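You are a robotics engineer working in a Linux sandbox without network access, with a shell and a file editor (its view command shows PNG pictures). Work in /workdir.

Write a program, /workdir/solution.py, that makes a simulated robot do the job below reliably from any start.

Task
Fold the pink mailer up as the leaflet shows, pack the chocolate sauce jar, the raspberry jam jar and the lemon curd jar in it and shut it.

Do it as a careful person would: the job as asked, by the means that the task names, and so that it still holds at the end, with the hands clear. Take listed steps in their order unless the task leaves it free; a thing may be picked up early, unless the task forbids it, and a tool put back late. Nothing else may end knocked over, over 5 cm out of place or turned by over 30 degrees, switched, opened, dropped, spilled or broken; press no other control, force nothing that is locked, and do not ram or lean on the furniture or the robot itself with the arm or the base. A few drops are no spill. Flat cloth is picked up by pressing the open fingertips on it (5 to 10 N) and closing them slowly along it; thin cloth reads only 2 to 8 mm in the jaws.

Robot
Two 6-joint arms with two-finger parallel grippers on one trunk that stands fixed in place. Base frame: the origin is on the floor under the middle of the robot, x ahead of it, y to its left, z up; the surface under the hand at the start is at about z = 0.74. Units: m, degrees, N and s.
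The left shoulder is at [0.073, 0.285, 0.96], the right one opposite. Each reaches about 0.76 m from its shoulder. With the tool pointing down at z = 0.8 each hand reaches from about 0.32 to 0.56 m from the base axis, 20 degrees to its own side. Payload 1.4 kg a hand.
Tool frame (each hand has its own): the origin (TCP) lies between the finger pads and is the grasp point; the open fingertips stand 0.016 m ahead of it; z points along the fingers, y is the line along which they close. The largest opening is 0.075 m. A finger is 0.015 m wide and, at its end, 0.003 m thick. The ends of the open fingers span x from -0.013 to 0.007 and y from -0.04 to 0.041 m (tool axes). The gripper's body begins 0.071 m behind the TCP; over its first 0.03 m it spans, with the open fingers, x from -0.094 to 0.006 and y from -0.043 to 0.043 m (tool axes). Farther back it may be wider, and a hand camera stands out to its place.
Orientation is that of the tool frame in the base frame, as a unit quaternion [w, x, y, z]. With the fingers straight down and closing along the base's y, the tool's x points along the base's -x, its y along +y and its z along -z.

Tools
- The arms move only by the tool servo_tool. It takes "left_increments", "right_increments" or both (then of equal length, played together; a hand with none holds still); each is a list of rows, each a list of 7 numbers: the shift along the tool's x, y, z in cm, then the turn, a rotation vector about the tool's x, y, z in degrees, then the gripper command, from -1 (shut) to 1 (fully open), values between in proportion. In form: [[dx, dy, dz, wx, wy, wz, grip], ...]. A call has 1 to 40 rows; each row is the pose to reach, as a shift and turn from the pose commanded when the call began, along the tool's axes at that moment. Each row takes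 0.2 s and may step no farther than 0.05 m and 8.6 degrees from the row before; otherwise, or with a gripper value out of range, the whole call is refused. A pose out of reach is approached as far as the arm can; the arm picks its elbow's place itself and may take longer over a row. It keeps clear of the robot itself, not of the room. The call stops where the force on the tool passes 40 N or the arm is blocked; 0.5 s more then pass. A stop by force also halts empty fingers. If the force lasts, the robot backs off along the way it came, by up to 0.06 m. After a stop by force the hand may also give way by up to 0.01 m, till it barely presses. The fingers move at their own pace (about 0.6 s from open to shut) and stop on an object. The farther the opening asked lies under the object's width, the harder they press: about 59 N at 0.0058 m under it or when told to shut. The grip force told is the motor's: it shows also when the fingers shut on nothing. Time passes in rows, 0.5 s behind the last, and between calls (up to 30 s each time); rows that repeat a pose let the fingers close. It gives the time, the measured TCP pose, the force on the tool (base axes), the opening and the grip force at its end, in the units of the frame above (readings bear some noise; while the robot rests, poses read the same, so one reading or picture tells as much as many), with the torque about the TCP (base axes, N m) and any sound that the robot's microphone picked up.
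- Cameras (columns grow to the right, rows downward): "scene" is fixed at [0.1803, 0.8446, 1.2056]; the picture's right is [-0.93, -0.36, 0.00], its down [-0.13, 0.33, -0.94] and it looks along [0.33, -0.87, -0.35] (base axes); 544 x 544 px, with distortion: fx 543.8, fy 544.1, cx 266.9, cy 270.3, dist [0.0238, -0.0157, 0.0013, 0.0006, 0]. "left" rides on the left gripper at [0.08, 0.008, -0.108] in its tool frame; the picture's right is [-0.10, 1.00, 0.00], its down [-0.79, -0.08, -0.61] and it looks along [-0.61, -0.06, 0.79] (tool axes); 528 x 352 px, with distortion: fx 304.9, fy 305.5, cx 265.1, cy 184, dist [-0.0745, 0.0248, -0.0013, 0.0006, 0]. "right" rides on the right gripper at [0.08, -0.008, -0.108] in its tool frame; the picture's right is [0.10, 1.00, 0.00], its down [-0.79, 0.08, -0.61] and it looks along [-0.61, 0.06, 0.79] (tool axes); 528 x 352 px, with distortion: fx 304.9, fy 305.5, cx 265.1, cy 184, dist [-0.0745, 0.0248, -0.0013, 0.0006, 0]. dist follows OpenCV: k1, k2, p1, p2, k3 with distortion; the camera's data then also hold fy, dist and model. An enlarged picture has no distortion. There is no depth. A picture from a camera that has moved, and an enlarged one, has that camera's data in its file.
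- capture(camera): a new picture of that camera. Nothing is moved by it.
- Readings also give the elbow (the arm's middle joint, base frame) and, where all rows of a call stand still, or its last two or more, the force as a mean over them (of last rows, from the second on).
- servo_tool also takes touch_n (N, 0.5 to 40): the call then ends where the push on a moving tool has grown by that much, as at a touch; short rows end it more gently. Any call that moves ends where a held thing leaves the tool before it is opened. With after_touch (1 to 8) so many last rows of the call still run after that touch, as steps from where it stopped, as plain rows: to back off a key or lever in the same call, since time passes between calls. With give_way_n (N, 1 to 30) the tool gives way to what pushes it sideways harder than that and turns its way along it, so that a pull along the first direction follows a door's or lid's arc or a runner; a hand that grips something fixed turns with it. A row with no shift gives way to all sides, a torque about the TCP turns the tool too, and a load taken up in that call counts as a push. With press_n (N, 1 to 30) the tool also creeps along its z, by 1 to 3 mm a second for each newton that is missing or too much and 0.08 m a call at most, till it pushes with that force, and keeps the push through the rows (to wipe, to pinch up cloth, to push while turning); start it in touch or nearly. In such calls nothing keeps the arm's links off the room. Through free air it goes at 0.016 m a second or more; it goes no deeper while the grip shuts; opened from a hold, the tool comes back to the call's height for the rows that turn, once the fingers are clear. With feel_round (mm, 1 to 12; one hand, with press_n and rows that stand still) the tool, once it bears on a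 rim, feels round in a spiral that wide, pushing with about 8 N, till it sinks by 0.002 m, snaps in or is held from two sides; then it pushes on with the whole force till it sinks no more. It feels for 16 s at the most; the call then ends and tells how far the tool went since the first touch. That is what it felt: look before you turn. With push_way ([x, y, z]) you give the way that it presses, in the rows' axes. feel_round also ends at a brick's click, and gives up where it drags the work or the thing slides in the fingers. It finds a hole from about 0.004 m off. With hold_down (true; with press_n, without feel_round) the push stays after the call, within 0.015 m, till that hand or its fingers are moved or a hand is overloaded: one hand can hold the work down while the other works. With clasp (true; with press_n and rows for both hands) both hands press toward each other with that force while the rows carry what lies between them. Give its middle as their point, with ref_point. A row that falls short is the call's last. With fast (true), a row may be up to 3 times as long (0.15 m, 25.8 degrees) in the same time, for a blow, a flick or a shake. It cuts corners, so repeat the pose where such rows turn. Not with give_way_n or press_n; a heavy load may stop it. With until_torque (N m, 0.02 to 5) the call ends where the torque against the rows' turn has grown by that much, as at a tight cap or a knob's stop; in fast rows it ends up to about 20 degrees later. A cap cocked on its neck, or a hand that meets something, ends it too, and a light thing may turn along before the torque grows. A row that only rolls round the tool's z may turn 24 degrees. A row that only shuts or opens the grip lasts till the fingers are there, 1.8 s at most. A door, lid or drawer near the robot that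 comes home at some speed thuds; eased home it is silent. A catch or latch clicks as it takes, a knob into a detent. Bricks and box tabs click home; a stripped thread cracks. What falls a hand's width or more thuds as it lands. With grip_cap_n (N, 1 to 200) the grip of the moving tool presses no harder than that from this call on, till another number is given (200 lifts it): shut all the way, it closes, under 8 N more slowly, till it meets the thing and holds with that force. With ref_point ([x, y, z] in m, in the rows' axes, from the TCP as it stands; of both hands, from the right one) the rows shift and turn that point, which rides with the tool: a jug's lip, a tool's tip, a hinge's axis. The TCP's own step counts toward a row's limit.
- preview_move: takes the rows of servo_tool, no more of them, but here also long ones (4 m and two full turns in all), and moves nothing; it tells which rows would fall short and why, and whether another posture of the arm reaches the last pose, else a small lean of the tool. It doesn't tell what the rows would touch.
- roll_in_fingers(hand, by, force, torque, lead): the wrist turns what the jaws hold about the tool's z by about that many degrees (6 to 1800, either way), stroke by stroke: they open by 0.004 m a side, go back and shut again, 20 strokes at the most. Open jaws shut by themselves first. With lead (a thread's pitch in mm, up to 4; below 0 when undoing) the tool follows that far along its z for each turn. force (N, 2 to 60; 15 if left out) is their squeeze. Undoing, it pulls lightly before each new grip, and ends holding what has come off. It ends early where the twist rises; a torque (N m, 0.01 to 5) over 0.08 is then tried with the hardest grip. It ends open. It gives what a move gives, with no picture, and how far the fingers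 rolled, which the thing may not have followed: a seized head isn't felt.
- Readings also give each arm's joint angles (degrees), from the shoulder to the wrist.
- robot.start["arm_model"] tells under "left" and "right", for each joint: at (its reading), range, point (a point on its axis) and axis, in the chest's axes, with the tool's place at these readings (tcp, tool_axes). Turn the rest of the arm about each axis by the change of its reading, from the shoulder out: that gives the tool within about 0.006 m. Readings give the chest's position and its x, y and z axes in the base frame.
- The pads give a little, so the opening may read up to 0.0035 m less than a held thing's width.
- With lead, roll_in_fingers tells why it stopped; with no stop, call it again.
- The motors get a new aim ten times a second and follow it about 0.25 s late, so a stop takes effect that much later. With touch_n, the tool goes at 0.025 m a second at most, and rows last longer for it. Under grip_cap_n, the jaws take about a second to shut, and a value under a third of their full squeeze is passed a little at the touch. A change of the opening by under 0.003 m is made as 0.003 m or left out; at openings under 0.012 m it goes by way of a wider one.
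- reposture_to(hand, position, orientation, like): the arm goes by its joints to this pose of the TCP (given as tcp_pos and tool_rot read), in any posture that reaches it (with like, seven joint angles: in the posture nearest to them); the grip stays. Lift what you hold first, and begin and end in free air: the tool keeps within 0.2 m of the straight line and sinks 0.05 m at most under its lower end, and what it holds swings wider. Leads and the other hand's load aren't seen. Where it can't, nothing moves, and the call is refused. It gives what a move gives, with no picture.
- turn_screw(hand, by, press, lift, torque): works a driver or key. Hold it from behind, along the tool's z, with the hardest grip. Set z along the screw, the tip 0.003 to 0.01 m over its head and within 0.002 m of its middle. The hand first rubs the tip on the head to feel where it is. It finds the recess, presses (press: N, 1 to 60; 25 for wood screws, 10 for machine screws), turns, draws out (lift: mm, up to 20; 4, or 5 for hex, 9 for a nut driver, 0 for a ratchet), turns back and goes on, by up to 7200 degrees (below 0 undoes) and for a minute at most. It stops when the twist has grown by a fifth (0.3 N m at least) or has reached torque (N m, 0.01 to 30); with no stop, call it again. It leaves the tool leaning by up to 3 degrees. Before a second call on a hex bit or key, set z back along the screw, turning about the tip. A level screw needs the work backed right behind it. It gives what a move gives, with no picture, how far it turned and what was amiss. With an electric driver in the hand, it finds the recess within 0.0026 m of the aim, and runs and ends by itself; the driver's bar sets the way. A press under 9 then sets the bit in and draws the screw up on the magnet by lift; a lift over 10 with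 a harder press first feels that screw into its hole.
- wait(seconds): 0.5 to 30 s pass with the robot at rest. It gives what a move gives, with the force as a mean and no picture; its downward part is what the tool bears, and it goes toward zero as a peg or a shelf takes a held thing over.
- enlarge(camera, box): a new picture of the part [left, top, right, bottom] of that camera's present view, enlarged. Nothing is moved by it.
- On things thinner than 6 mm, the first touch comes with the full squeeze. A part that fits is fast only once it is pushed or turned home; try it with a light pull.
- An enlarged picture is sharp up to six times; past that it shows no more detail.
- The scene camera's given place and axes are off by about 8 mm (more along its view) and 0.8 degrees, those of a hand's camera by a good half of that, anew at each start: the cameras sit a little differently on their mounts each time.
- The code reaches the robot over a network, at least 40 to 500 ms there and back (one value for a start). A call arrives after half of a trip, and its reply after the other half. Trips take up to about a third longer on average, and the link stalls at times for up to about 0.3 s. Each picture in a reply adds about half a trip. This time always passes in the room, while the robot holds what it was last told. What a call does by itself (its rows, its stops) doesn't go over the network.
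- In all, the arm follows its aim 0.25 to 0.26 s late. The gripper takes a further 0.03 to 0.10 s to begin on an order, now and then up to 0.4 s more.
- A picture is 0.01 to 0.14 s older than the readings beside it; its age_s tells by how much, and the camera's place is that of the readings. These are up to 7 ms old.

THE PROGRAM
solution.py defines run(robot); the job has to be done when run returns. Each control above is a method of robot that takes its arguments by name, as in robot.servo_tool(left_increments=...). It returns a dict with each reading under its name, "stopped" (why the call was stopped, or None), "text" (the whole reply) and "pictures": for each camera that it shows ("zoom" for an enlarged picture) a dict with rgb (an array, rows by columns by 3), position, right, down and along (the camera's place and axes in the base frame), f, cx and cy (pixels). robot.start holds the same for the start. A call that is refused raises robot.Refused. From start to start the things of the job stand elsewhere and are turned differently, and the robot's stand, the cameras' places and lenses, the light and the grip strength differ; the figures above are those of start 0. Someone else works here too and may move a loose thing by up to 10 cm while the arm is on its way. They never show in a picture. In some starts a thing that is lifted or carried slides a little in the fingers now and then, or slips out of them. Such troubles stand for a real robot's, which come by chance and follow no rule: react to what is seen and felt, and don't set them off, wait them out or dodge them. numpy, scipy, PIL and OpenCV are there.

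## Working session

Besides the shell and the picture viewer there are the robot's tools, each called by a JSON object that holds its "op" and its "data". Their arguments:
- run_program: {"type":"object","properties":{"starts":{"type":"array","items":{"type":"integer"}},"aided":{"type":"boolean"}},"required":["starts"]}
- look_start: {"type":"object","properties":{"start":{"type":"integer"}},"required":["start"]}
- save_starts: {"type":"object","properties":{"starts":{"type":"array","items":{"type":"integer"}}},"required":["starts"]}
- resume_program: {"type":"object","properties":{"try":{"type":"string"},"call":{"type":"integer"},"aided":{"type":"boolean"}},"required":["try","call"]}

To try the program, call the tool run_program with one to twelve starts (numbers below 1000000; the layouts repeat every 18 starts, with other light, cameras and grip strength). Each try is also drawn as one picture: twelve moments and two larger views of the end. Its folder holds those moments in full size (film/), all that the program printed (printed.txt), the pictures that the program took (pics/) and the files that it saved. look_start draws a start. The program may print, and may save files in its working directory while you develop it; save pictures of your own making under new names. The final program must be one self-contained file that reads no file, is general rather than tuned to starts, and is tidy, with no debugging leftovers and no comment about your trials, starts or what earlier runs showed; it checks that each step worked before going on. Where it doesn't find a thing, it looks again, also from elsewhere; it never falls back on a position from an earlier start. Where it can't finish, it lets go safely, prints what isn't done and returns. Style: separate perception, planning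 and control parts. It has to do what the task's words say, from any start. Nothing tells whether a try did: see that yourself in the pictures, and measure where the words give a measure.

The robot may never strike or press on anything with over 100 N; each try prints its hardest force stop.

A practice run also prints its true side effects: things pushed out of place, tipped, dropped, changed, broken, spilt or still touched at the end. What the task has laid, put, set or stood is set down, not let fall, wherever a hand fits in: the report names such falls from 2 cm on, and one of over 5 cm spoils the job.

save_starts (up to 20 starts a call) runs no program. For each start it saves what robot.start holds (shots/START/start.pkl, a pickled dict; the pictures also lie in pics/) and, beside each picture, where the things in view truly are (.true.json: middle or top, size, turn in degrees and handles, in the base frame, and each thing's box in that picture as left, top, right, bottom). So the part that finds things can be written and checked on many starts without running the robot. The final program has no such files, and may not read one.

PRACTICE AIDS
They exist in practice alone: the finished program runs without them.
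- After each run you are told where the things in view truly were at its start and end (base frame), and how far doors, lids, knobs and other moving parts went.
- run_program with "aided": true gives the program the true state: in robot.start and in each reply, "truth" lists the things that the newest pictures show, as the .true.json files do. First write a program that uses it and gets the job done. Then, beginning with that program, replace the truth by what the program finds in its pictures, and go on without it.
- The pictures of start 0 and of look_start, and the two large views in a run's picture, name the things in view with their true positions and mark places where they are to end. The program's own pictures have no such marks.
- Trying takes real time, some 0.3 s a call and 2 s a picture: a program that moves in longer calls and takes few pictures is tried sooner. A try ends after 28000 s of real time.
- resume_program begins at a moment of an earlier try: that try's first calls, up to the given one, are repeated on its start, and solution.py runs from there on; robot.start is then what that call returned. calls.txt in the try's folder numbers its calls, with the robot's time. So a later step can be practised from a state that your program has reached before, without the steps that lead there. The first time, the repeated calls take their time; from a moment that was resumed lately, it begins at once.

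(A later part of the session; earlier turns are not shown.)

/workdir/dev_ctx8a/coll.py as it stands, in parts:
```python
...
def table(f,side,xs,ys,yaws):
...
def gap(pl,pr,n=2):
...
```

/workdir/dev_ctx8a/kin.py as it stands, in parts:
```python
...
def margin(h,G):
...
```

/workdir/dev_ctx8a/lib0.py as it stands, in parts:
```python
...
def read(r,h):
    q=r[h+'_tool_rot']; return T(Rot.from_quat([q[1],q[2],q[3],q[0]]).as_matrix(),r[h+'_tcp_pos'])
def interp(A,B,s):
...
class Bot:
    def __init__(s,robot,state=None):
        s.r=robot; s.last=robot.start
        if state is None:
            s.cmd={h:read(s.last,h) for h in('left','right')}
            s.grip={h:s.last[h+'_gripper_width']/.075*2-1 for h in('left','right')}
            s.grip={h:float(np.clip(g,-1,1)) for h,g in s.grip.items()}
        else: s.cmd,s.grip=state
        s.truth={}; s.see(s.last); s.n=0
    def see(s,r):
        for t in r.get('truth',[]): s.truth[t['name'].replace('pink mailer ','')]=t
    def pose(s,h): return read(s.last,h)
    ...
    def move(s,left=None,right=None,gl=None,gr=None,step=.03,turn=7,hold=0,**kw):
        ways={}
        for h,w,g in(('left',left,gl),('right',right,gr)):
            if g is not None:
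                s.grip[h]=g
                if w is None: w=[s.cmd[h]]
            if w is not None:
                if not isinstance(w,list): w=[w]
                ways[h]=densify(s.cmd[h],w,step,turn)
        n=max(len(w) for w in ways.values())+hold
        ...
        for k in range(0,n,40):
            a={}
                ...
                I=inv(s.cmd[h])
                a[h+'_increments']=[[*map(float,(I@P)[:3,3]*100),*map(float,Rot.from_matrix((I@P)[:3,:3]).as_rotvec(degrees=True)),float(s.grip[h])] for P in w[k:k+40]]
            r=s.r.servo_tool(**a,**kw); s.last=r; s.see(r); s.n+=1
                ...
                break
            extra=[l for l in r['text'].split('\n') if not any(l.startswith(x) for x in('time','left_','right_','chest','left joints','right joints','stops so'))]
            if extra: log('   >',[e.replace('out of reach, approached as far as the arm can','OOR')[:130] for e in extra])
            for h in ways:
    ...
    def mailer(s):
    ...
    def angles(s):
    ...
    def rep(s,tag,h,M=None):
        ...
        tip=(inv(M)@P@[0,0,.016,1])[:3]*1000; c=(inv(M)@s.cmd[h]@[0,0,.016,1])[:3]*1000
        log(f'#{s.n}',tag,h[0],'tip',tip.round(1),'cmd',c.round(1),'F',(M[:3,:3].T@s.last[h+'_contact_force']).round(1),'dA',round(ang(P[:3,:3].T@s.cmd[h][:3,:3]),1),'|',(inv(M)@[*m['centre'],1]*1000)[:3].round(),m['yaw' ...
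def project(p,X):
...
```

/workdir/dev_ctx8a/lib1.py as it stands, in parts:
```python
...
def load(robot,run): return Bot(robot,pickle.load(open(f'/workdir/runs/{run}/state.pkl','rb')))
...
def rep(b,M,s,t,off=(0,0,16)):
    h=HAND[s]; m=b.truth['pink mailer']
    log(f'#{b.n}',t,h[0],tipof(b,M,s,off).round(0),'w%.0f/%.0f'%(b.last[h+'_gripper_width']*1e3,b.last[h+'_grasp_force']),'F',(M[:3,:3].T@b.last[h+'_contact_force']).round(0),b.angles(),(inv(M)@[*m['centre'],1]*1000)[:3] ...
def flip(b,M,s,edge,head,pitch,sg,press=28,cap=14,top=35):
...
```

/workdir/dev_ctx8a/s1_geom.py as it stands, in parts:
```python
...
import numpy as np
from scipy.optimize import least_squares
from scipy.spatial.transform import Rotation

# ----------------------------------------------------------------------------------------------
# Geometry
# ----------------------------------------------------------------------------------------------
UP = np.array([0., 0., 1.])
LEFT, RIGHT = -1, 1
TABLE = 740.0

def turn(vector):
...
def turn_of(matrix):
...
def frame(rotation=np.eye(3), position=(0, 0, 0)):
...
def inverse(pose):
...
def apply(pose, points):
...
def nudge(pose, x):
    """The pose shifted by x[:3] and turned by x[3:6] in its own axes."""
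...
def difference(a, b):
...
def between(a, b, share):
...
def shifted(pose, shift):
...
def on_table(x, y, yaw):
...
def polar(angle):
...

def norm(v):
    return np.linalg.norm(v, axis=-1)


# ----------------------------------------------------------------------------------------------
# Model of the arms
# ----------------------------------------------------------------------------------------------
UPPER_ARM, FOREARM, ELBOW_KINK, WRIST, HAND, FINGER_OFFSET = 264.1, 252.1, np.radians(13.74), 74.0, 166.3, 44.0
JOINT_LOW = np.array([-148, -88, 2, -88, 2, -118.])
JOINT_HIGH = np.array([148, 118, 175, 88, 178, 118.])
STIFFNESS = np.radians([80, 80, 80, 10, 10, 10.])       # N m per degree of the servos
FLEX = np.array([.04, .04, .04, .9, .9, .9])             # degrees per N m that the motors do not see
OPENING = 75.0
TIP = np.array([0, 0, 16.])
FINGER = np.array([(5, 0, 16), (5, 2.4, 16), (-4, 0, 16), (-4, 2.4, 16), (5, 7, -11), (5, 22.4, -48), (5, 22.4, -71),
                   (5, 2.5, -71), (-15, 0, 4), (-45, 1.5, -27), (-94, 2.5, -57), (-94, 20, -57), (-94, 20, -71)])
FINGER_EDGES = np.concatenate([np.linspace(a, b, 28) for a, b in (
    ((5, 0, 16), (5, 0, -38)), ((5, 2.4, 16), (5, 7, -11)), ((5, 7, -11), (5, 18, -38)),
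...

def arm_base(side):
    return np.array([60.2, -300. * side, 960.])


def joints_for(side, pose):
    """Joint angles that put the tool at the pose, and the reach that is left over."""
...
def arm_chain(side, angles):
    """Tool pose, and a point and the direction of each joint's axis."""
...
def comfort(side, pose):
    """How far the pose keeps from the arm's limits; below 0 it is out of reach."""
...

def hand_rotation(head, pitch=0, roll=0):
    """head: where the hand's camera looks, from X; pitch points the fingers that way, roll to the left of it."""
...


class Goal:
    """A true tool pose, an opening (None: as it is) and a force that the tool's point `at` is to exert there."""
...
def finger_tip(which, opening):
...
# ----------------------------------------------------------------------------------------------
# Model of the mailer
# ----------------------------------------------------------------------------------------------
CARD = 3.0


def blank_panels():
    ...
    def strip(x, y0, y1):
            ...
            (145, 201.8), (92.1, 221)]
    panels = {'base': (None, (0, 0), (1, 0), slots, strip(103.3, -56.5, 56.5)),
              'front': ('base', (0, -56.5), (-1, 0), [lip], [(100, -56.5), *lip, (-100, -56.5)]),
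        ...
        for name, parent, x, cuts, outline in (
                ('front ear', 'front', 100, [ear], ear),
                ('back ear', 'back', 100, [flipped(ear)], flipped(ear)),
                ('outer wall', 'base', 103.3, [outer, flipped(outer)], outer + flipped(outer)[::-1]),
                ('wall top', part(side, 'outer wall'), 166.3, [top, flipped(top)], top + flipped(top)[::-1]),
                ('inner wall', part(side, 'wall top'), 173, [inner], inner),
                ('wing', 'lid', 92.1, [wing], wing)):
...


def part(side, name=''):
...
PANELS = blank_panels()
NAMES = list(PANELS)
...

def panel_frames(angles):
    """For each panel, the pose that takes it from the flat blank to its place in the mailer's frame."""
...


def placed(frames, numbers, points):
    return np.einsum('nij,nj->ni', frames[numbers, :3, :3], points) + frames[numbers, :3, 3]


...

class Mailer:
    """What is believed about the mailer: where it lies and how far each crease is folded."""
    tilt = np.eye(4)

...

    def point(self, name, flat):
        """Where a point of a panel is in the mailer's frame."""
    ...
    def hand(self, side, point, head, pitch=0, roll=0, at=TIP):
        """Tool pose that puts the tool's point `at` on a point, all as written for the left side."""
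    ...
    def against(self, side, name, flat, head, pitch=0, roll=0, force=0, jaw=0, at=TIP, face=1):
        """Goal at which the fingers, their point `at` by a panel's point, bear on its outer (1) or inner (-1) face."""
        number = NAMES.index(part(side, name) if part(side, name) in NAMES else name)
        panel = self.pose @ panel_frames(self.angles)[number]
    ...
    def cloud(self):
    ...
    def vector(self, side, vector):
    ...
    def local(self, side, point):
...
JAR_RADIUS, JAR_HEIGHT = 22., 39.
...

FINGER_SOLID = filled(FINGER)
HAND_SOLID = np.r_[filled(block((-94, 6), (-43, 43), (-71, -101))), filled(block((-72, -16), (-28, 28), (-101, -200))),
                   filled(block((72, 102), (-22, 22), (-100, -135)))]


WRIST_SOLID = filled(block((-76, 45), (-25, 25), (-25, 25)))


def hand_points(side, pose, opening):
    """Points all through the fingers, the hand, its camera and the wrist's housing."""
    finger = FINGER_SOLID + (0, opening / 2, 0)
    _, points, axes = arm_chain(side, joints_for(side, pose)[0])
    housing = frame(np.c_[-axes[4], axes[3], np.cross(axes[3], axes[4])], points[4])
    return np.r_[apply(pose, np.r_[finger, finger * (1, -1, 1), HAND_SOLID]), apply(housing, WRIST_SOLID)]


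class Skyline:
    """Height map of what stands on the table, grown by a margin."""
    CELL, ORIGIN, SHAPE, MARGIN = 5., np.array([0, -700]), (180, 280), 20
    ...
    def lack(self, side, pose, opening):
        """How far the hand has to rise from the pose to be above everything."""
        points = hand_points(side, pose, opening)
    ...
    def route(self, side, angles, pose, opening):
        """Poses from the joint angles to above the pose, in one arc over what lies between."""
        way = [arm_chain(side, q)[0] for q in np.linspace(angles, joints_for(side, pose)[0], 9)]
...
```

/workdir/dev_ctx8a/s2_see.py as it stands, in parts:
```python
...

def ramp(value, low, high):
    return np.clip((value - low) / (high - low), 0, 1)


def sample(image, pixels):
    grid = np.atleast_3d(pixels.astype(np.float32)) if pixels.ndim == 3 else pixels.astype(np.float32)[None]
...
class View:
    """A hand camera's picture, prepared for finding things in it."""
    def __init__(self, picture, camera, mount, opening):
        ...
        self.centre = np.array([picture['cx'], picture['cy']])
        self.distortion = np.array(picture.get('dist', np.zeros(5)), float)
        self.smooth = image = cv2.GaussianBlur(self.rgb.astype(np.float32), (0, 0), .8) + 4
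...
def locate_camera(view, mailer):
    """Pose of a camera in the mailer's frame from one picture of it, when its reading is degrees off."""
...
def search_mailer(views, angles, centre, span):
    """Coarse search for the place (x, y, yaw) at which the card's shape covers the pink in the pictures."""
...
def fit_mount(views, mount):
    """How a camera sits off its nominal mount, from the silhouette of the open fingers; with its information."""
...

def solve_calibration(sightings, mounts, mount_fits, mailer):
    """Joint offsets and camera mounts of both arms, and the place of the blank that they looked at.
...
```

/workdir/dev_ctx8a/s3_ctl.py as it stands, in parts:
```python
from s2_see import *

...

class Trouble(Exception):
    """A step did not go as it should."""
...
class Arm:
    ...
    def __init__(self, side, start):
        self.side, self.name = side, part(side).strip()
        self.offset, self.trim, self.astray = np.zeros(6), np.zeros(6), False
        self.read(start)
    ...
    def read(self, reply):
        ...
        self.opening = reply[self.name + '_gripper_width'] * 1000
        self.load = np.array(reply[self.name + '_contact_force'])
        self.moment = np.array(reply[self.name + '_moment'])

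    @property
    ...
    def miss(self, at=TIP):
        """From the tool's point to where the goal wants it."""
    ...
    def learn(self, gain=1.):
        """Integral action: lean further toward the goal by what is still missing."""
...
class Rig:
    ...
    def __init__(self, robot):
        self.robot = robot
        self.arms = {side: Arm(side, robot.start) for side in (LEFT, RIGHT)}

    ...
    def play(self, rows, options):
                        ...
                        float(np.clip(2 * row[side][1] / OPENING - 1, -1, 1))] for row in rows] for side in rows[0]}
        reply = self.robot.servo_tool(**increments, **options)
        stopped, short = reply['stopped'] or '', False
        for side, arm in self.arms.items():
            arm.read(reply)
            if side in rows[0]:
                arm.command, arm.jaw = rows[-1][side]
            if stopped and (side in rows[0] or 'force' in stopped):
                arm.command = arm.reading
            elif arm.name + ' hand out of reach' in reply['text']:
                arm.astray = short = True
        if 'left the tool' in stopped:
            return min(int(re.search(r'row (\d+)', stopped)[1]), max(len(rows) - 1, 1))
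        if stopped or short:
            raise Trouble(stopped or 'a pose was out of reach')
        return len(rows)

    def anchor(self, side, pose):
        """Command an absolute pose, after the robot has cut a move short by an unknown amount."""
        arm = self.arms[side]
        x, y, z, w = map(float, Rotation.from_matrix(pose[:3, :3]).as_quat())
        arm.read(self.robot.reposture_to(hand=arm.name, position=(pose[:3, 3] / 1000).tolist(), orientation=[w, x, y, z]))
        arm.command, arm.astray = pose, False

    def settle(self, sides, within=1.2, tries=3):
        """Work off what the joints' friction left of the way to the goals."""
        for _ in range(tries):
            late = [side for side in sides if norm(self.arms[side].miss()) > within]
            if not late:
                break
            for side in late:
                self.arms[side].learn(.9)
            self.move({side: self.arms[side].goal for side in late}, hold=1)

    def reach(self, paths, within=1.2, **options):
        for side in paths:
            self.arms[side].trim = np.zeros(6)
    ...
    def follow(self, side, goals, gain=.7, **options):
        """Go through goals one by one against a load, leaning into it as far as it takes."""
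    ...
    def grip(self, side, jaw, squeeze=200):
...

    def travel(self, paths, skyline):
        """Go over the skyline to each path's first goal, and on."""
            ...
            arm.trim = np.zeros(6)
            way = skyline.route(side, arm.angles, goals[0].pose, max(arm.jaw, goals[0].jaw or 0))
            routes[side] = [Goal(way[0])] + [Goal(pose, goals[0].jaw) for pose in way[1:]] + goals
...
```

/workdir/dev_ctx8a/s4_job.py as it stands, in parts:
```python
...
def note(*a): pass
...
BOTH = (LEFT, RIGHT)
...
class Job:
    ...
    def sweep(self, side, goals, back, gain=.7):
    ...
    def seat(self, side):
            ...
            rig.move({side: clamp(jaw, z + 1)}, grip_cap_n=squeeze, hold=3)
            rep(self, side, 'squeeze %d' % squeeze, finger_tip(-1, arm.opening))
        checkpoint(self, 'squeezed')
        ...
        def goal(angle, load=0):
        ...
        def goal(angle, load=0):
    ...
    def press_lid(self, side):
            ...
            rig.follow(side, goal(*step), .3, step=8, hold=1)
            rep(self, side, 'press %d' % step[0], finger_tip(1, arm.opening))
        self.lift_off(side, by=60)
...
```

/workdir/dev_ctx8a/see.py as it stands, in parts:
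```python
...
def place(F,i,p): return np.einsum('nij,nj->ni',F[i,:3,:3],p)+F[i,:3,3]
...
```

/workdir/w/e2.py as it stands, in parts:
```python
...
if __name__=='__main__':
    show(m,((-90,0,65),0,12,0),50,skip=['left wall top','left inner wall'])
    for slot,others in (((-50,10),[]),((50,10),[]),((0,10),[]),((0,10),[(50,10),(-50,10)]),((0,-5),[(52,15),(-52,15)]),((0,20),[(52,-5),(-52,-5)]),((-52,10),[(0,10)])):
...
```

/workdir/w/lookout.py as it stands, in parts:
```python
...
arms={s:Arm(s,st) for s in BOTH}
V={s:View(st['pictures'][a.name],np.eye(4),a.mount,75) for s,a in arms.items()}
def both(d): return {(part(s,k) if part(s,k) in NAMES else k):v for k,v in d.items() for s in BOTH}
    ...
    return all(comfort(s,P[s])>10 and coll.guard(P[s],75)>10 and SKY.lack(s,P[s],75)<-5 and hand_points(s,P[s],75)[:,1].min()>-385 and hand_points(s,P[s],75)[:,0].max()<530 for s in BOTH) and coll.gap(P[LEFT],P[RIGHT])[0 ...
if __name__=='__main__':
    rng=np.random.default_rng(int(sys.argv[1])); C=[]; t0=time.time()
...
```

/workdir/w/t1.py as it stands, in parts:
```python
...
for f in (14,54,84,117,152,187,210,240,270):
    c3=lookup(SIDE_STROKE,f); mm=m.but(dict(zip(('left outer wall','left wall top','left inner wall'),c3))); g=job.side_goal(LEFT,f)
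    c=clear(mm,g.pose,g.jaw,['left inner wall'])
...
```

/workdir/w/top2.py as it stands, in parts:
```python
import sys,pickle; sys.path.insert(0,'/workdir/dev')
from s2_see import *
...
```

```bash
cd /workdir && mkdir -p dev/old && mv dev/old_s4_v1.py dev/lib0.py dev/lib1.py dev/kin.py dev/see.py dev/old/ 2>/dev/null; cp dev/s4_job.py dev/old/s4_job_v2.py; git mv 2>/dev/null; python3 - <<'E'
import re
s=open('dev/s1_geom.py').read()
i=s.index("# ----------------------------------------------------------------------------------------------\n# Planning of transfers")
s=s[:i].rstrip()+"\n"
s=s.replace("LEFT, RIGHT = -1, 1\n","LEFT, RIGHT = BOTH = -1, 1\n")
s=s.replace('''def norm(v):
    return np.linalg.norm(v, axis=-1)
''','''def norm(v):
    return np.linalg.norm(v, axis=-1)


def ramp(value, low, high):
    return np.clip((value - low) / (high - low), 0, 1)


def block(xs, ys, zs):
    return [(x, y, z) for x in xs for y in ys for z in zs]


def filled(corners):
    """Points all through a convex solid."""
    corners = np.array(corners, float)
    return np.concatenate([np.linspace(a, b, int(norm(b - a) / 18) + 2) for k, a in enumerate(corners) for b in corners[:k]])
''')
s=s.replace('''

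def arm_base(side):''','''FINGER_SOLID = filled(FINGER)
HAND_SOLID = np.r_[filled(block((-94, 6), (-43, 43), (-71, -101))), filled(block((-72, -16), (-28, 28), (-101, -200))),
                   filled(block((72, 102), (-22, 22), (-100, -135)))]
WRIST_SOLID = filled(block((-76, 45), (-25, 25), (-25, 25)))


def arm_base(side):''')
s=s.replace('''def hand_rotation(head''','''def hand_points(side, pose, opening):
    """Points all through the fingers, the hand, its camera and the wrist's housing."""
    finger = FINGER_SOLID + (0, opening / 2, 0)
    _, points, axes = arm_chain(side, joints_for(side, pose)[0])
    housing = frame(np.c_[-axes[4], axes[3], np.cross(axes[3], axes[4])], points[4])
    return np.r_[apply(pose, np.r_[finger, finger * (1, -1, 1), HAND_SOLID]), apply(housing, WRIST_SOLID)]


def hand_rotation(head''')
s=s.replace("CARD = 3.0\n","CARD = 3.0\nJAR_RADIUS, JAR_HEIGHT = 22., 39.\n")
s=s.replace("# Model of the mailer\n","# Model of the mailer and the jars\n")
a=s.index("def panel_frames(angles):"); b=s.index("def placed(")
s=s[:a]+'''def hinge(point, axis, angle):
    rotation, point = turn(np.array([*axis, 0.]) * angle), np.array([*point, 0.])
    return frame(rotation, point - rotation @ point)


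def panel_frames(angles):
    """For each panel, the pose that takes it from the flat blank to its place in the mailer's frame."""
    frames = {None: frame(position=UP * CARD / 2)}
    for name, (parent, point, axis, _, _) in PANELS.items():
        frames[name] = frames[parent] @ hinge(point, axis, angles.get(name, 0.))
    return np.array([frames[name] for name in NAMES])


'''+s[b:]
s=s.replace("panels = {'base': (None, (0, 0), (1, 0), slots,","panels = {'base': (None, (0, 56.5), (-1, 0), slots,")
a=s.index("class Mailer:"); b=s.index("    def point(self, name, flat):")
s=s[:a]+'''def named(side, name):
    return name if name in PANELS else part(side, name)


class Mailer:
    """Where the mailer lies and how far each crease is folded; the base's angle is its tilt about its back edge."""

    def __init__(self, place, angles=()):
        self.place = np.array(place, float)
        self.pose = on_table(*self.place)
        self.angles = dict(dict.fromkeys(NAMES, 0.), **dict(angles))

    def but(self, angles):
        return Mailer(self.place, {**self.angles, **angles})

    def at(self, place):
        return Mailer(place, self.angles)

    def angle(self, side, name):
        return self.angles[named(side, name)]

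'''+s[b:]
s=s.replace("number = NAMES.index(part(side, name) if part(side, name) in NAMES else name)","number = NAMES.index(named(side, name))")
open('dev/s1_geom.py','w').write(s)
s=open('dev/s2_see.py').read()
s=s.replace('''def ramp(value, low, high):
    return np.clip((value - low) / (high - low), 0, 1)


''','')
open('dev/s2_see.py','w').write(s)
E
git --version 2>/dev/null; mv dev/s3_ctl.py dev/s4_ctl.py; mv dev/s4_job.py dev/old/; cat > dev/s3_plan.py <<'E'
from s2_see import *

# ----------------------------------------------------------------------------------------------
# Planning: where the work is done, and ways through free air
# ----------------------------------------------------------------------------------------------
SLANTED = Mailer((355, -30, -120))      # the right hand gets at the flat front wall here,
CREASING = Mailer((320, -20, -110))     # under the far end of the lid here,
HOME = Mailer((360, 40, -90))           # and both hands at everything else here
MIDDLE = Mailer((345, 0, -90))
REST = ((-250, -20, 200), 60, 15)
OVERVIEWS = [((-130, 60, 250), 80, 0, -5), ((-130, -20, 260), 90, -10, -10)]
CALIBRATION_VIEWS = [((-100, 50, 110), 110, -20, -30), ((10, -30, 170), 120, 20, -15), ((-60, -40, 180), 90, 15, 10),
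                     ((-220, 30, 240), 0, 25, 5), ((-100, 50, 150), -10, 20, -10), ((-90, 20, 110), -20, 0, 15)]
LOOKOUTS = [((-125, -65, 150), 85, 22, -33), ((-175, 15, 170), 15, 42, 10)]
JAR_LOOKOUTS = [((-290, -10, 290), 90, -3, 0), ((-290, 20, 260), 90, 22, 0)]


class Skyline:
    """Height map of what stands on the table, grown by a margin."""
    CELL, ORIGIN, SHAPE, MARGIN = 5., np.array([0, -700]), (180, 280), 20

    def __init__(self, points, floor=0):
        heights = np.full(self.SHAPE, TABLE + floor, np.float32)
        np.maximum.at(heights, self.cells(points), points[:, 2] + self.MARGIN)
        self.heights = cv2.dilate(heights, cv2.getStructuringElement(cv2.MORPH_ELLIPSE, (9, 9)))

    def cells(self, points):
        return tuple(np.clip(np.round((points[:, :2] - self.ORIGIN) / self.CELL).astype(int), 0, np.array(self.SHAPE) - 1).T)

    def lack(self, side, pose, opening, laden=False):
        """How far the hand has to rise from the pose to be above everything."""
        points = hand_points(side, pose, opening)
        if laden:
            points = np.r_[points, pose[:3, 3] + block((-16, 0, 16), (-16, 0, 16), [-GRIP_HEIGHT])]
        return (self.heights[self.cells(points)] - points[:, 2]).max()

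    def route(self, side, angles, pose, opening, laden=False):
        """Poses from the joint angles to above the pose, in one arc over what lies between."""
        way = [arm_chain(side, q)[0] for q in np.linspace(angles, joints_for(side, pose)[0], 9)]
        heights = np.array([p[2, 3] for p in way])
        needed = np.pad(heights + [self.lack(side, p, opening, laden) for p in way], 1, 'edge')
        needed = np.maximum(heights, np.max([needed[:-2], needed[1:-1], needed[2:]], axis=0))
        arc = np.minimum(np.maximum.accumulate(needed), np.maximum.accumulate(needed[::-1])[::-1])
        return [shifted(p, UP * rise) for p, rise in zip(way, arc - heights)]


def ease(side, pose, opening=0):
    """Like comfort, but also counting how far the hand keeps from the robot's trunk."""
    points = hand_points(side, pose, opening)
    return min(comfort(side, pose), np.maximum(points[:, 0] - 155, points[:, 2] - 855).min() / 2)


def stations(begin, end, step):
    return np.linspace(begin, end, int(np.ceil(np.max(np.abs(np.subtract(end, begin)) / step))) + 1)


def lookup(table, key):
    return [np.interp(key, list(table), column) for column in zip(*table.values())]


def backed(pose, by):
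    return nudge(pose, (0, 0, -by, 0, 0, 0))


# ----------------------------------------------------------------------------------------------
# Planning: strokes on the card
# ----------------------------------------------------------------------------------------------
HEEL = np.array([4, 0, 16.])            # the corner of the fingertips that touches first when the hand is pitched

# Ways to hold the card down: (point, head, pitch, roll), opening, force.
ON_BACK_WALL = ((-65, 100, CARD), 45, 35, -20), 0, 14
ON_BASE = ((-70, -16, CARD), 5, 35, 0), 50, 18
ON_FLAP = ((-215, 0, CARD), 0, 32, 0), 70, 18
ON_WALL_TOP = ((-96, 0, 67), 0, 3, 15), 0, 16
DRAG_SPOTS = [(-200, 0), (-200, 35), (-145, 35), (-130, 90)]

# Pushes that fold one crease: force (below 0 on the inner face), and angle -> (x, y on the panel, head, pitch, roll).
PUSHES = {
    'front': (3.5, {55: (-35, -101, 10, 15, 12), 95: (-35, -101, 10, 15, 5), 125: (-35, -106, 10, 15, 0),
                    165: (-35, -106, 10, 15, 10)}),
    'front ear': (1.3, {-22: (-141, -73, 0, 25, 15), 10: (-141, -72, 0, 32, 20), 45: (-141, -75, 0, 42, 8),
                        90: (-141, -78, 0, 42, 0), 135: (-141, -75, 0, 28, -8), 170: (-141, -71, 0, 15, -16)}),
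    'back ear': (1.3, {-22: (-141, 73, 125, -27, -28), 10: (-141, 72, 125, -22, -36), 45: (-141, 75, 130, -16, -40),
                       90: (-141, 78, 145, -9, -38), 135: (-141, 76, 152, -8, -42), 170: (-141, 72, 155, -8, -43)}),
    'lid': (-2.3, {-60: (-70, 205, 60, 25, 5), -40: (-70, 205, 60, 30, 10), -20: (-70, 205, 60, 38, 15),
                   0: (-70, 205, 60, 45, 20)}),
    'wing': (2.8, {-22: (-131, 172, 90, 0, -40), 10: (-131, 172, 90, 10, -40), 45: (-131, 172, 90, 20, -35),
                   90: (-131, 172, 90, 30, -30), 135: (-131, 172, 90, 40, -20), 170: (-131, 172, 90, 45, -10)})}

# The back wall's angle -> (flex of the lid, x, y on the card, head, pitch, roll).
BACK_STROKE = {10: (7, -70, 246, 90, 0, -45), 40: (7, -62, 246, 90, 0, -45), 100: (7, -62, 246, 85, 0, -45),
               108: (7, -62, 238, 45, 18, -32), 111: (5, -62, 190, 15, 15, -20), 113: (3, -62, 140, 10, 15, -18),
               115: (0, -62, 104, 10, 15, -16), 150: (0, -62, 106, 10, 15, -5), 165: (-22, -62, 106, 10, 15, -5)}

# The sum of a side flap's three angles -> (these angles, x on the card, opening, pitch, roll).
SIDE_CREASES = ('outer wall', 'wall top', 'inner wall')
SIDE_STROKE = {14: (12, 1, 1, 216, 0, 15, -45), 54: (45, 5, 4, 216, 0, 20, -45), 84: (75, 5, 4, 216, 0, 25, -40),
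               117: (91, 16, 12, 216, 20, 30, -25), 152: (91, 50, 12, 216, 55, 32, -12), 187: (91, 84, 13, 216, 72, 32, 0),
               202: (90, 85, 27, 216, 66, 32, 0), 215: (90, 87, 38, 221, 56, 32, 0), 240: (90, 88, 62, 230, 41, 32, 0),
               250: (90, 88, 72, 229, 30, 32, 0)}


def sprung(angle):
    """Where a crease comes to rest after it has been folded that far."""
    return .63 * (angle - 18 * np.sign(angle))


def drag_poses(side, mailer, place):
    """Poses, from here to the place, of a hand that presses on the card where it best can all the way."""
    stops = [mailer.at(p) for p in np.linspace(mailer.place, place, 6)]
    spots = DRAG_SPOTS if mailer.angles['back'] < 8 else DRAG_SPOTS[:2]
    ways = [[m.hand(side, (*spot, CARD), head, 25, 0, HEEL) for m in stops] for spot in spots for head in (20, 50)]
    return max(ways, key=lambda way: min(12, *(min(ease(side, pose), (pose[0, 3] - 210) / 2) for pose in way)))


def flip_goal(side, mailer, roll, opening, jaw, down=0, push=0, share=1., rise=0):
    """One fingertip stands by the front wall's crease; the other, rolled up about it, is at the wall's edge."""
    at = finger_tip(1, opening) + (4, 0, 0)
    pose = mailer.hand(side, (25, -50.5, CARD + rise), 0, 18, -roll, at)
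    return Goal(pose, jaw, mailer.vector(side, (0, push, -down)), at * (1, -side * share, 1))


def front_pinch(side, mailer, x, angle, radius=32, pitch=18, down=0, jaw=0):
    """A pinch on the front wall, `radius` from its crease, when the wall stands at the angle."""
    point = mailer.but({'front': angle}).point('front', (x, -56.5 - radius, 0))
    pose = mailer.hand(side, point, 0, pitch, 90 - angle - mailer.angles['base'], HEEL)
    return Goal(pose, jaw, -down * UP, HEEL + (0, 0, radius))


def push_goal(side, mailer, name, angle, load=0):
    force, stroke = PUSHES[name]
    x, y, *bearing = lookup(stroke, angle)
    return mailer.but({named(side, name): angle}).against(side, name, (x, y), *bearing, abs(force) * load, face=np.sign(force))


def back_goal(side, mailer, angle, load=0):
    flex, x, y, *bearing = lookup(BACK_STROKE, angle)
    name = 'tuck' if y > 229 else 'lid' if y > 120 else 'back'
    folded = mailer.but({'base': 0, 'back': angle, 'lid': min(flex, flex * load), 'tuck': 0})
    return folded.against(side, name, (x, y), *bearing, load * 180 / (y - 56.5))


def side_goal(side, mailer, fold, load=0):
    """The inner finger on the side flap, whose three creases together are folded that far."""
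    *angles, x, jaw, pitch, roll = lookup(SIDE_STROKE, fold)
    folded = mailer.but({part(side, name): angle for name, angle in zip(SIDE_CREASES, angles)})
    return folded.against(side, 'inner wall', (-x, 0), 90, pitch, roll, load, jaw, finger_tip(-1, jaw) + (3, 0, 0))


def hook_path(side, mailer, pose, height):
    """From beside the card to a pose under one of its panels, with the fingertips no lower than the height."""
    pose = shifted(pose, UP * max(0, TABLE + height - apply(pose, TIP)[2]))
    return [Goal(shifted(pose, mailer.vector(side, shift)), 0) for shift in ((-35, 10, 55), (-38, 0, 4), (0, 0, 0))]


def wall_clamp(side, mailer, jaw, height):
    """The fingers astride the doubled side wall."""
    return Goal(mailer.hand(side, (-100 + max(0, jaw - 10) / 2, 0, height), 90, 32, 0, (3, 0, 16)), jaw)


def tuck_pinch(side, mailer, lid, tuck, jaw=0, down=0):
    folded = mailer.but({'lid': lid, 'tuck': tuck})
    pose = folded.hand(side, folded.point('tuck', (-50, 246, 0)), 0, 35, lid + tuck, HEEL)
    return Goal(pose, jaw, mailer.vector(side, (0, *(-down * polar(90 + lid)))), (4, 0, 32))


def straddle(side, mailer, lid, tuck, push=0, down=0, wide=0):
    """One fingertip on the tuck and the other on the lid or, `wide` open, above it."""
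    folded = mailer.but({'lid': lid, 'tuck': tuck})
    front, rear = folded.point('tuck', (-15, 271, -CARD / 2)), folded.point('lid', (-15, 196, -CARD / 2))
    roll = np.degrees(np.arctan2(*(rear - front)[:0:-1]))
    jaw = wide or min(norm(rear - front), OPENING)
    at = finger_tip(-1, jaw) + (3, 0, 0)
    pose = mailer.hand(side, front, 0, 25, max(roll, np.interp(lid, (-25, 45), (14, 4))), at)
    return Goal(pose, jaw, mailer.vector(side, (0, push, -down)), at * (1, -side, 1))


def lid_press(side, mailer, lid, roll, jaw, down):
    """The rear fingertip on the lid."""
    at = finger_tip(1, jaw) + (3, 0, 0)
    pose = mailer.hand(side, mailer.but({'lid': lid}).point('lid', (-15, 196, -CARD / 2)), 0, 25, roll, at)
    return Goal(pose, jaw, -down * UP, at * (1, -side, 1))


def backstop(side, mailer, y, z):
    """The open hand behind the box, its near finger at y."""
    return mailer.hand(side, (-25, y + 22 + OPENING / 2, z), 0, 22, 0, HEEL)


# ----------------------------------------------------------------------------------------------
# Planning: jars
# ----------------------------------------------------------------------------------------------
GRIP_HEIGHT = 24.
SLOTS = [(-53, 7), (0, -7), (53, 7)]
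PARKING = np.array([(x, y) for x in range(260, 501, 10) for y in (*range(-335, -200, 10), *range(200, 411, 10))], float)


def jar_cloud(place):
    return np.array(block((-16, 0, 16), (-16, 0, 16), [TABLE + JAR_HEIGHT])) + (*place, 0)


def jar_side(place):
    return LEFT if place[1] > 0 else RIGHT


def jar_grasp(side, place, others):
    """The best pose in which to take hold of a jar that stands at the place."""
    out = place - arm_base(side)[:2]
    outward = np.degrees(np.arctan2(out[1], out[0]))

    def merit(choice):
        pose = frame(hand_rotation(outward + choice[0], choice[1]), (*place, TABLE + GRIP_HEIGHT))
        fingers = apply(pose, block((-20, 0), (-44, 44), [0]))[:, :2]
        room = min([norm(fingers - other).min() - JAR_RADIUS for other in others], default=99)
        reach = min(ease(side, shifted(pose, rise * UP), OPENING) for rise in (0, 50))
        return min(reach, 8) + min(room, 15) / 2 - abs(choice[0]) / 30 - choice[1] / 15, pose
    return max(map(merit, [(h, p) for h in (0, -25, 25, -50, 50) for p in range(20, 56, 5)]), key=lambda m: m[0])[1]


def needed_room(mailer):
    """Points of the table that the card or a low hand passes over, from now on."""
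    stops = [mailer.place, SLANTED.place, CREASING.place, HOME.place]
    points = [Mailer(p).cloud()[::2] for a, b in zip(stops, stops[1:]) for p in stations(a, b, (25, 25, 5))]
    hooks = [(RIGHT, hook_path(RIGHT, CREASING, back_goal(RIGHT, CREASING, 8).pose, 6))]
    hooks += [(side, hook_path(side, HOME, side_goal(side, HOME, 14).pose, 8)) for side in BOTH]
    points = np.concatenate(points + [hand_points(side, goal.pose, 0) for side, path in hooks for goal in path])
    return cKDTree(points[points[:, 2] < TABLE + JAR_HEIGHT + 15, :2])


def parking_spot(place, others, room):
    """Where a jar that is in the way should wait; None if it can stay."""
    if room.query(place)[0] > JAR_RADIUS + 22:
        return None
    spots = PARKING[np.sign(PARKING[:, 1]) == np.sign(place[1])]
    free = np.min([room.query(spots)[0], *(norm(spots - other) - 35 for other in others)], axis=0)
    return spots[np.argmax(np.minimum(free, JAR_RADIUS + 40) - norm(spots - place) / 30)]
E
sed -i 's/^from scipy.optimize import least_squares/from scipy.optimize import least_squares\nfrom scipy.spatial import cKDTree/' dev/s1_geom.py
sed -i 's/^from s2_see import \*/from s3_plan import */' dev/s4_ctl.py
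```

```text
(no output)
```

```bash
cd /workdir && python3 - <<'E'
s=open('dev/s4_ctl.py').read()
s=s.replace("self.offset, self.trim, self.astray = np.zeros(6), np.zeros(6), False","self.offset, self.trim, self.laden = np.zeros(6), np.zeros(6), False")
s=s.replace("""        self.load = np.array(reply[self.name + '_contact_force'])
        self.moment = np.array(reply[self.name + '_moment'])
""","""        self.load = np.array(reply[self.name + '_contact_force'])
""")
s=s.replace("""        self.robot = robot
        self.arms""","""        self.robot, self.clicks = robot, 0
        self.arms""")
a=s.index("        reply = self.robot.servo_tool("); b=s.index("    def settle(")
s=s[:a]+'''        try:
            reply = self.robot.servo_tool(**increments, **options)
        except self.robot.Refused as refusal:
            raise Trouble(f'a move was refused: {refusal}') from None
        stopped = reply['stopped'] or ''
        self.clicks += len(re.findall(r'\\bclick\\b', reply['text']))
        for side, arm in self.arms.items():
            arm.read(reply)
            if side in rows[0]:
                arm.command, arm.jaw = rows[-1][side]
            if stopped and (side in rows[0] or 'force' in stopped):
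                arm.command = arm.reading
        short = [side for side in rows[0] if not stopped and self.arms[side].name + ' hand out of reach' in reply['text']]
        for side in short:
            self.anchor(side)
        if 'left the tool' in stopped and not any(self.arms[side].laden for side in rows[0]):
            return min(int(re.search(r'row (\\d+)', stopped)[1]), max(len(rows) - 1, 1))
        if stopped or short:
            raise Trouble(stopped or 'a pose was out of reach')
        return len(rows)

    def anchor(self, side):
        """Command an absolute pose, after the robot has cut a move short by an unknown amount."""
        arm = self.arms[side]
        for pose in (shifted(backed(arm.reading, by), UP * by) for by in (3, 12, 30)):
            x, y, z, w = map(float, Rotation.from_matrix(pose[:3, :3]).as_quat())
            try:
                arm.read(self.robot.reposture_to(hand=arm.name, position=(pose[:3, 3] / 1000).tolist(), orientation=[w, x, y, z]))
            except self.robot.Refused:
                continue
            arm.command = pose
            return
        arm.command = arm.reading

'''+s[b:]
s=s.replace("max(arm.jaw, goals[0].jaw or 0))","max(arm.opening, goals[0].jaw or 0), arm.laden)")
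s=s.replace('''    def travel(self, paths, skyline):''','''    def sweep(self, side, goals, back=(), gain=.7):
        """Push a panel through the goals, and let it come back gently."""
        for goal in goals + goals[-1:]:
            self.follow(side, goal, gain, step=12)
            rep(side, 'sweep', 2)
        self.arms[side].trim = np.zeros(6)
        if back:
            self.move({side: back}, step=12)
            rep(side, 'sprung')

    def press(self, poses, force, jaw=0):
        """Set fingertips down at the poses and lean on them."""
        self.reach({side: Goal(shifted(pose, 8 * UP), jaw, at=HEEL) for side, pose in poses.items()}, step=20)
        self.move({side: [Goal(shifted(pose, -2 * UP), at=HEEL), Goal(pose, force=-force * UP, at=HEEL)] for side, pose in poses.items()},
                  step=5, hold=1)

    def lift_off(self, *sides, by=60):
        poses = {side: self.arms[side].pose for side in sides}
        for side in sides:
            self.arms[side].trim = np.zeros(6)
        self.move({side: [pose, shifted(pose, 8 * UP)] for side, pose in poses.items()}, step=6)
        self.move({side: shifted(pose, by * UP) for side, pose in poses.items()})

    def withdraw(self, side, by=60):
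        arm = self.arms[side]
        arm.trim, pose = np.zeros(6), arm.pose
        self.move({side: [pose, backed(pose, 10)]}, step=5)
        self.move({side: backed(pose, by)}, step=20)

    def let_go(self, side, jaw=30):
        self.grip(side, jaw)
        self.withdraw(side, 70)

    def travel(self, paths, skyline):''')
s=s.replace('''class Trouble(Exception):''','''def note(*a): pass                                                                      # DEV
def rep(*a, **k): pass                                                                  # DEV
class Trouble(Exception):''')
open('dev/s4_ctl.py','w').write(s)
E
cat > dev/s5_job.py <<'E'
from s4_ctl import *

# ----------------------------------------------------------------------------------------------
# The job
# ----------------------------------------------------------------------------------------------
JARS = ('raspberry jam jar', 'chocolate sauce jar', 'lemon curd jar')
def cheat(*a): pass                                                                     # DEV
def checkpoint(*a): pass                                                                # DEV


class Unfinished(Exception):
    """A step failed however often it was tried."""


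class Job:
    def __init__(self, robot):
        self.rig, self.mailer, self.station = Rig(robot), None, MIDDLE
        self.jars, self.doubts = {}, set()

    # ---- Moving about ----

    def travel(self, paths, floor=0):
        things = [self.mailer.cloud() if self.mailer else np.zeros((0, 3)), *map(jar_cloud, self.jars.values())]
        self.rig.travel(paths, Skyline(np.concatenate(things), floor))

    def rest(self, *sides):
        self.travel({side: MIDDLE.hand(side, *REST) for side in sides}, 150)

    def look_from(self, stand, spot, sides=BOTH, floor=100):
        self.travel({side: Goal(stand.hand(side, *spot), OPENING) for side in sides}, floor)
        self.rig.move({side: self.rig.arms[side].goal for side in sides})
        return [self.rig.look(side) for side in sides]

    # ---- Looking ----

    def find_blank(self):
        views = self.look_from(MIDDLE, OVERVIEWS[0], floor=200)
        self.mailer = Mailer(search_mailer(views, {}, (380, 0, 0), (200, 280, 180)))
        self.rest(*BOTH)

    def calibrate(self):
        sightings, mount_fits = [], {}
        stand = Mailer(np.clip(self.mailer.place, (320, -60, -90), (370, 60, -90)))
        for side, arm in self.rig.arms.items():
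            views = []
            for spot in CALIBRATION_VIEWS:
                views += self.look_from(stand, spot, [side], 90)
                found = locate_camera(views[-1], self.mailer)
                if found:
                    sightings.append((side, arm.angles - arm.offset, *found))
            mount_fits[side] = fit_mount(views, arm.nominal_mount)
            self.rest(side)
        offsets, mounts, self.mailer, errors = solve_calibration(
            sightings, {side: arm.nominal_mount for side, arm in self.rig.arms.items()}, mount_fits, self.mailer)
        note('calibration', errors, offsets, self.mailer.place)
        for side, arm in self.rig.arms.items():
            arm.offset, arm.mount = offsets[side], mounts[side]
        cheat(self, 'frame')                                                            # DEV

    def survey(self):
        for spot in LOOKOUTS:
            self.look_from(self.station, spot)
        cheat(self, 'mailer')                                                           # DEV
        self.doubts = set()

    def find_jars(self):
        for spot in JAR_LOOKOUTS:
            self.look_from(MIDDLE, spot)
        cheat(self, 'jars')                                                             # DEV

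    def expect(self, angles):
        self.mailer = self.mailer.but(angles)
        self.doubts |= set(angles)

    # ---- Taking hold of the card ----

    def hold(self, side, how):
        spot, jaw, force = how
        pose = self.mailer.hand(side, *spot, HEEL)
        self.travel({side: Goal(shifted(pose, 70 * UP), jaw)}, 80)
        self.rig.press({side: pose}, force, jaw)
        rep(side, 'hold')

    def pinch(self, side, pose, jaw, what):
        rig = self.rig
        self.travel({side: Goal(backed(pose, 60), jaw)}, 80)
        rig.reach({side: pose}, step=20, within=2.5)
        rig.grip(side, 0, 60)
        rep(side, 'pinched ' + what)
        if not 1.2 < rig.arms[side].opening < 5:
            raise Trouble(f'the {what} is not in the fingers')

    def pinch_front(self, side, x=-65, pitch=25):
        self.pinch(side, front_pinch(side, self.mailer, x, self.mailer.angles['front'], pitch=pitch).pose, 34, 'front wall')

    def hold_front(self, side, down=6):
        self.pinch_front(side)
        self.rig.move({side: front_pinch(side, self.mailer, -65, 90, 32, 25, down)}, swing=5, hold=1)
        self.expect({'front': 90})

    def hold_tuck(self, side):
        m = self.mailer
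        lid = m.angles['lid']
        tuck = max(m.angles['tuck'], 4 - lid)
        offset = m.vector(side, (0, .45 * (tuck - m.angles['tuck']), 0))
        self.pinch(side, shifted(tuck_pinch(side, m, lid, tuck).pose, offset), 60, 'tuck')
        self.expect({'lid': -20, 'tuck': max(tuck, 24)})
        self.rig.move({side: tuck_pinch(side, m, -20, max(tuck, 24), 0, 5)}, hold=1)

    # ---- Moving the mailer ----

    def bring(self, station, within=(18, 25, 7)):
        def go():
            flat = all(self.mailer.angle(side, 'outer wall') < 12 for side in BOTH)
            self.station = station
            (self.drag if flat else self.carry)(station.place)
        self.ensure('moving the mailer', lambda: (np.abs(self.mailer.place - station.place) < within).all(), go)
        self.station = station

    def drag(self, place, force=5):
        rig = self.rig
        ways = {side: drag_poses(side, self.mailer, place) for side in BOTH}
        self.travel({side: Goal(shifted(ways[side][0], 50 * UP), 0) for side in BOTH}, 80)
        rig.press({side: ways[side][0] for side in BOTH}, force)
        self.mailer = self.mailer.at(place)
        for k in (1, 2, 3, 4, 5, 5, 5):
            goals = {}
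            for side, arm in rig.arms.items():
                way = (ways[side][k] - arm.pose)[:3, 3] * (1, 1, 0)
                arm.learn(.5)
                goals[side] = Goal(ways[side][k], force=force * (.4 * way / max(norm(way), 4) - UP))
            rig.move(goals, step=8)
        rig.lift_off(*BOTH, by=80)

    def carry(self, place, side=RIGHT, x=-55):
        self.pinch_front(side, x, 18)
        self.slide(place, side, x)
        self.rig.let_go(side)

    def slide(self, place, side, x):
        stops = [self.mailer.at(p) for p in np.linspace(self.mailer.place, place, 5)]
        self.mailer = stops[-1]
        self.rig.reach({side: [front_pinch(side, m, x, 88) for m in stops]}, step=12, swing=4, within=2)

    # ---- Front and back walls ----

    def flip_front(self, side=RIGHT):
        """Lift the flat front wall by its edge with one pad while the other fingertip stands in its crease."""
        self.bring(SLANTED, (9, 12, 4))
        rig, arm, m = self.rig, self.rig.arms[side], self.mailer
        self.expect({'front': sprung(112)})

        def stance(*how, **more):
            return flip_goal(side, m, *how, **more)
        wide, lifted = 74, m.angles['front'] > 20
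        self.travel({side: stance(-2.5, wide, wide, rise=90)})
        rig.reach({side: stance(-2.5, wide, wide, rise=8)}, step=20)
        rig.move({side: stance(-2.5, wide, wide, rise=-2)}, step=5)
        for _ in range(6):
            press, jaw = 14 if lifted else 20, 43
            rig.move({side: stance(-2.5, wide, wide, press, 0, .35)}, step=12, swing=5, hold=1)
            rig.move({side: [stance(-2.5, 69, j, press, 4, .7) for j in np.linspace(wide - 4, jaw, 7)]}, grip_cap_n=10, hold=2)
            if lifted:
                rig.grip(side, jaw := 0, 14)
            rep(side, 'closed', at=finger_tip(1, arm.opening))
            grasp = arm.opening + 2
            if grasp > jaw + 10:
                rig.move({side: [stance(roll, grasp, jaw, *lookup({15: (press, 4), 38: (12, -1), 65: (10, -2.5)}, roll))
                                 for roll in np.linspace(2, 52, 6)]}, swing=6, grip_cap_n=15)
                lifted |= arm.opening > jaw + 4
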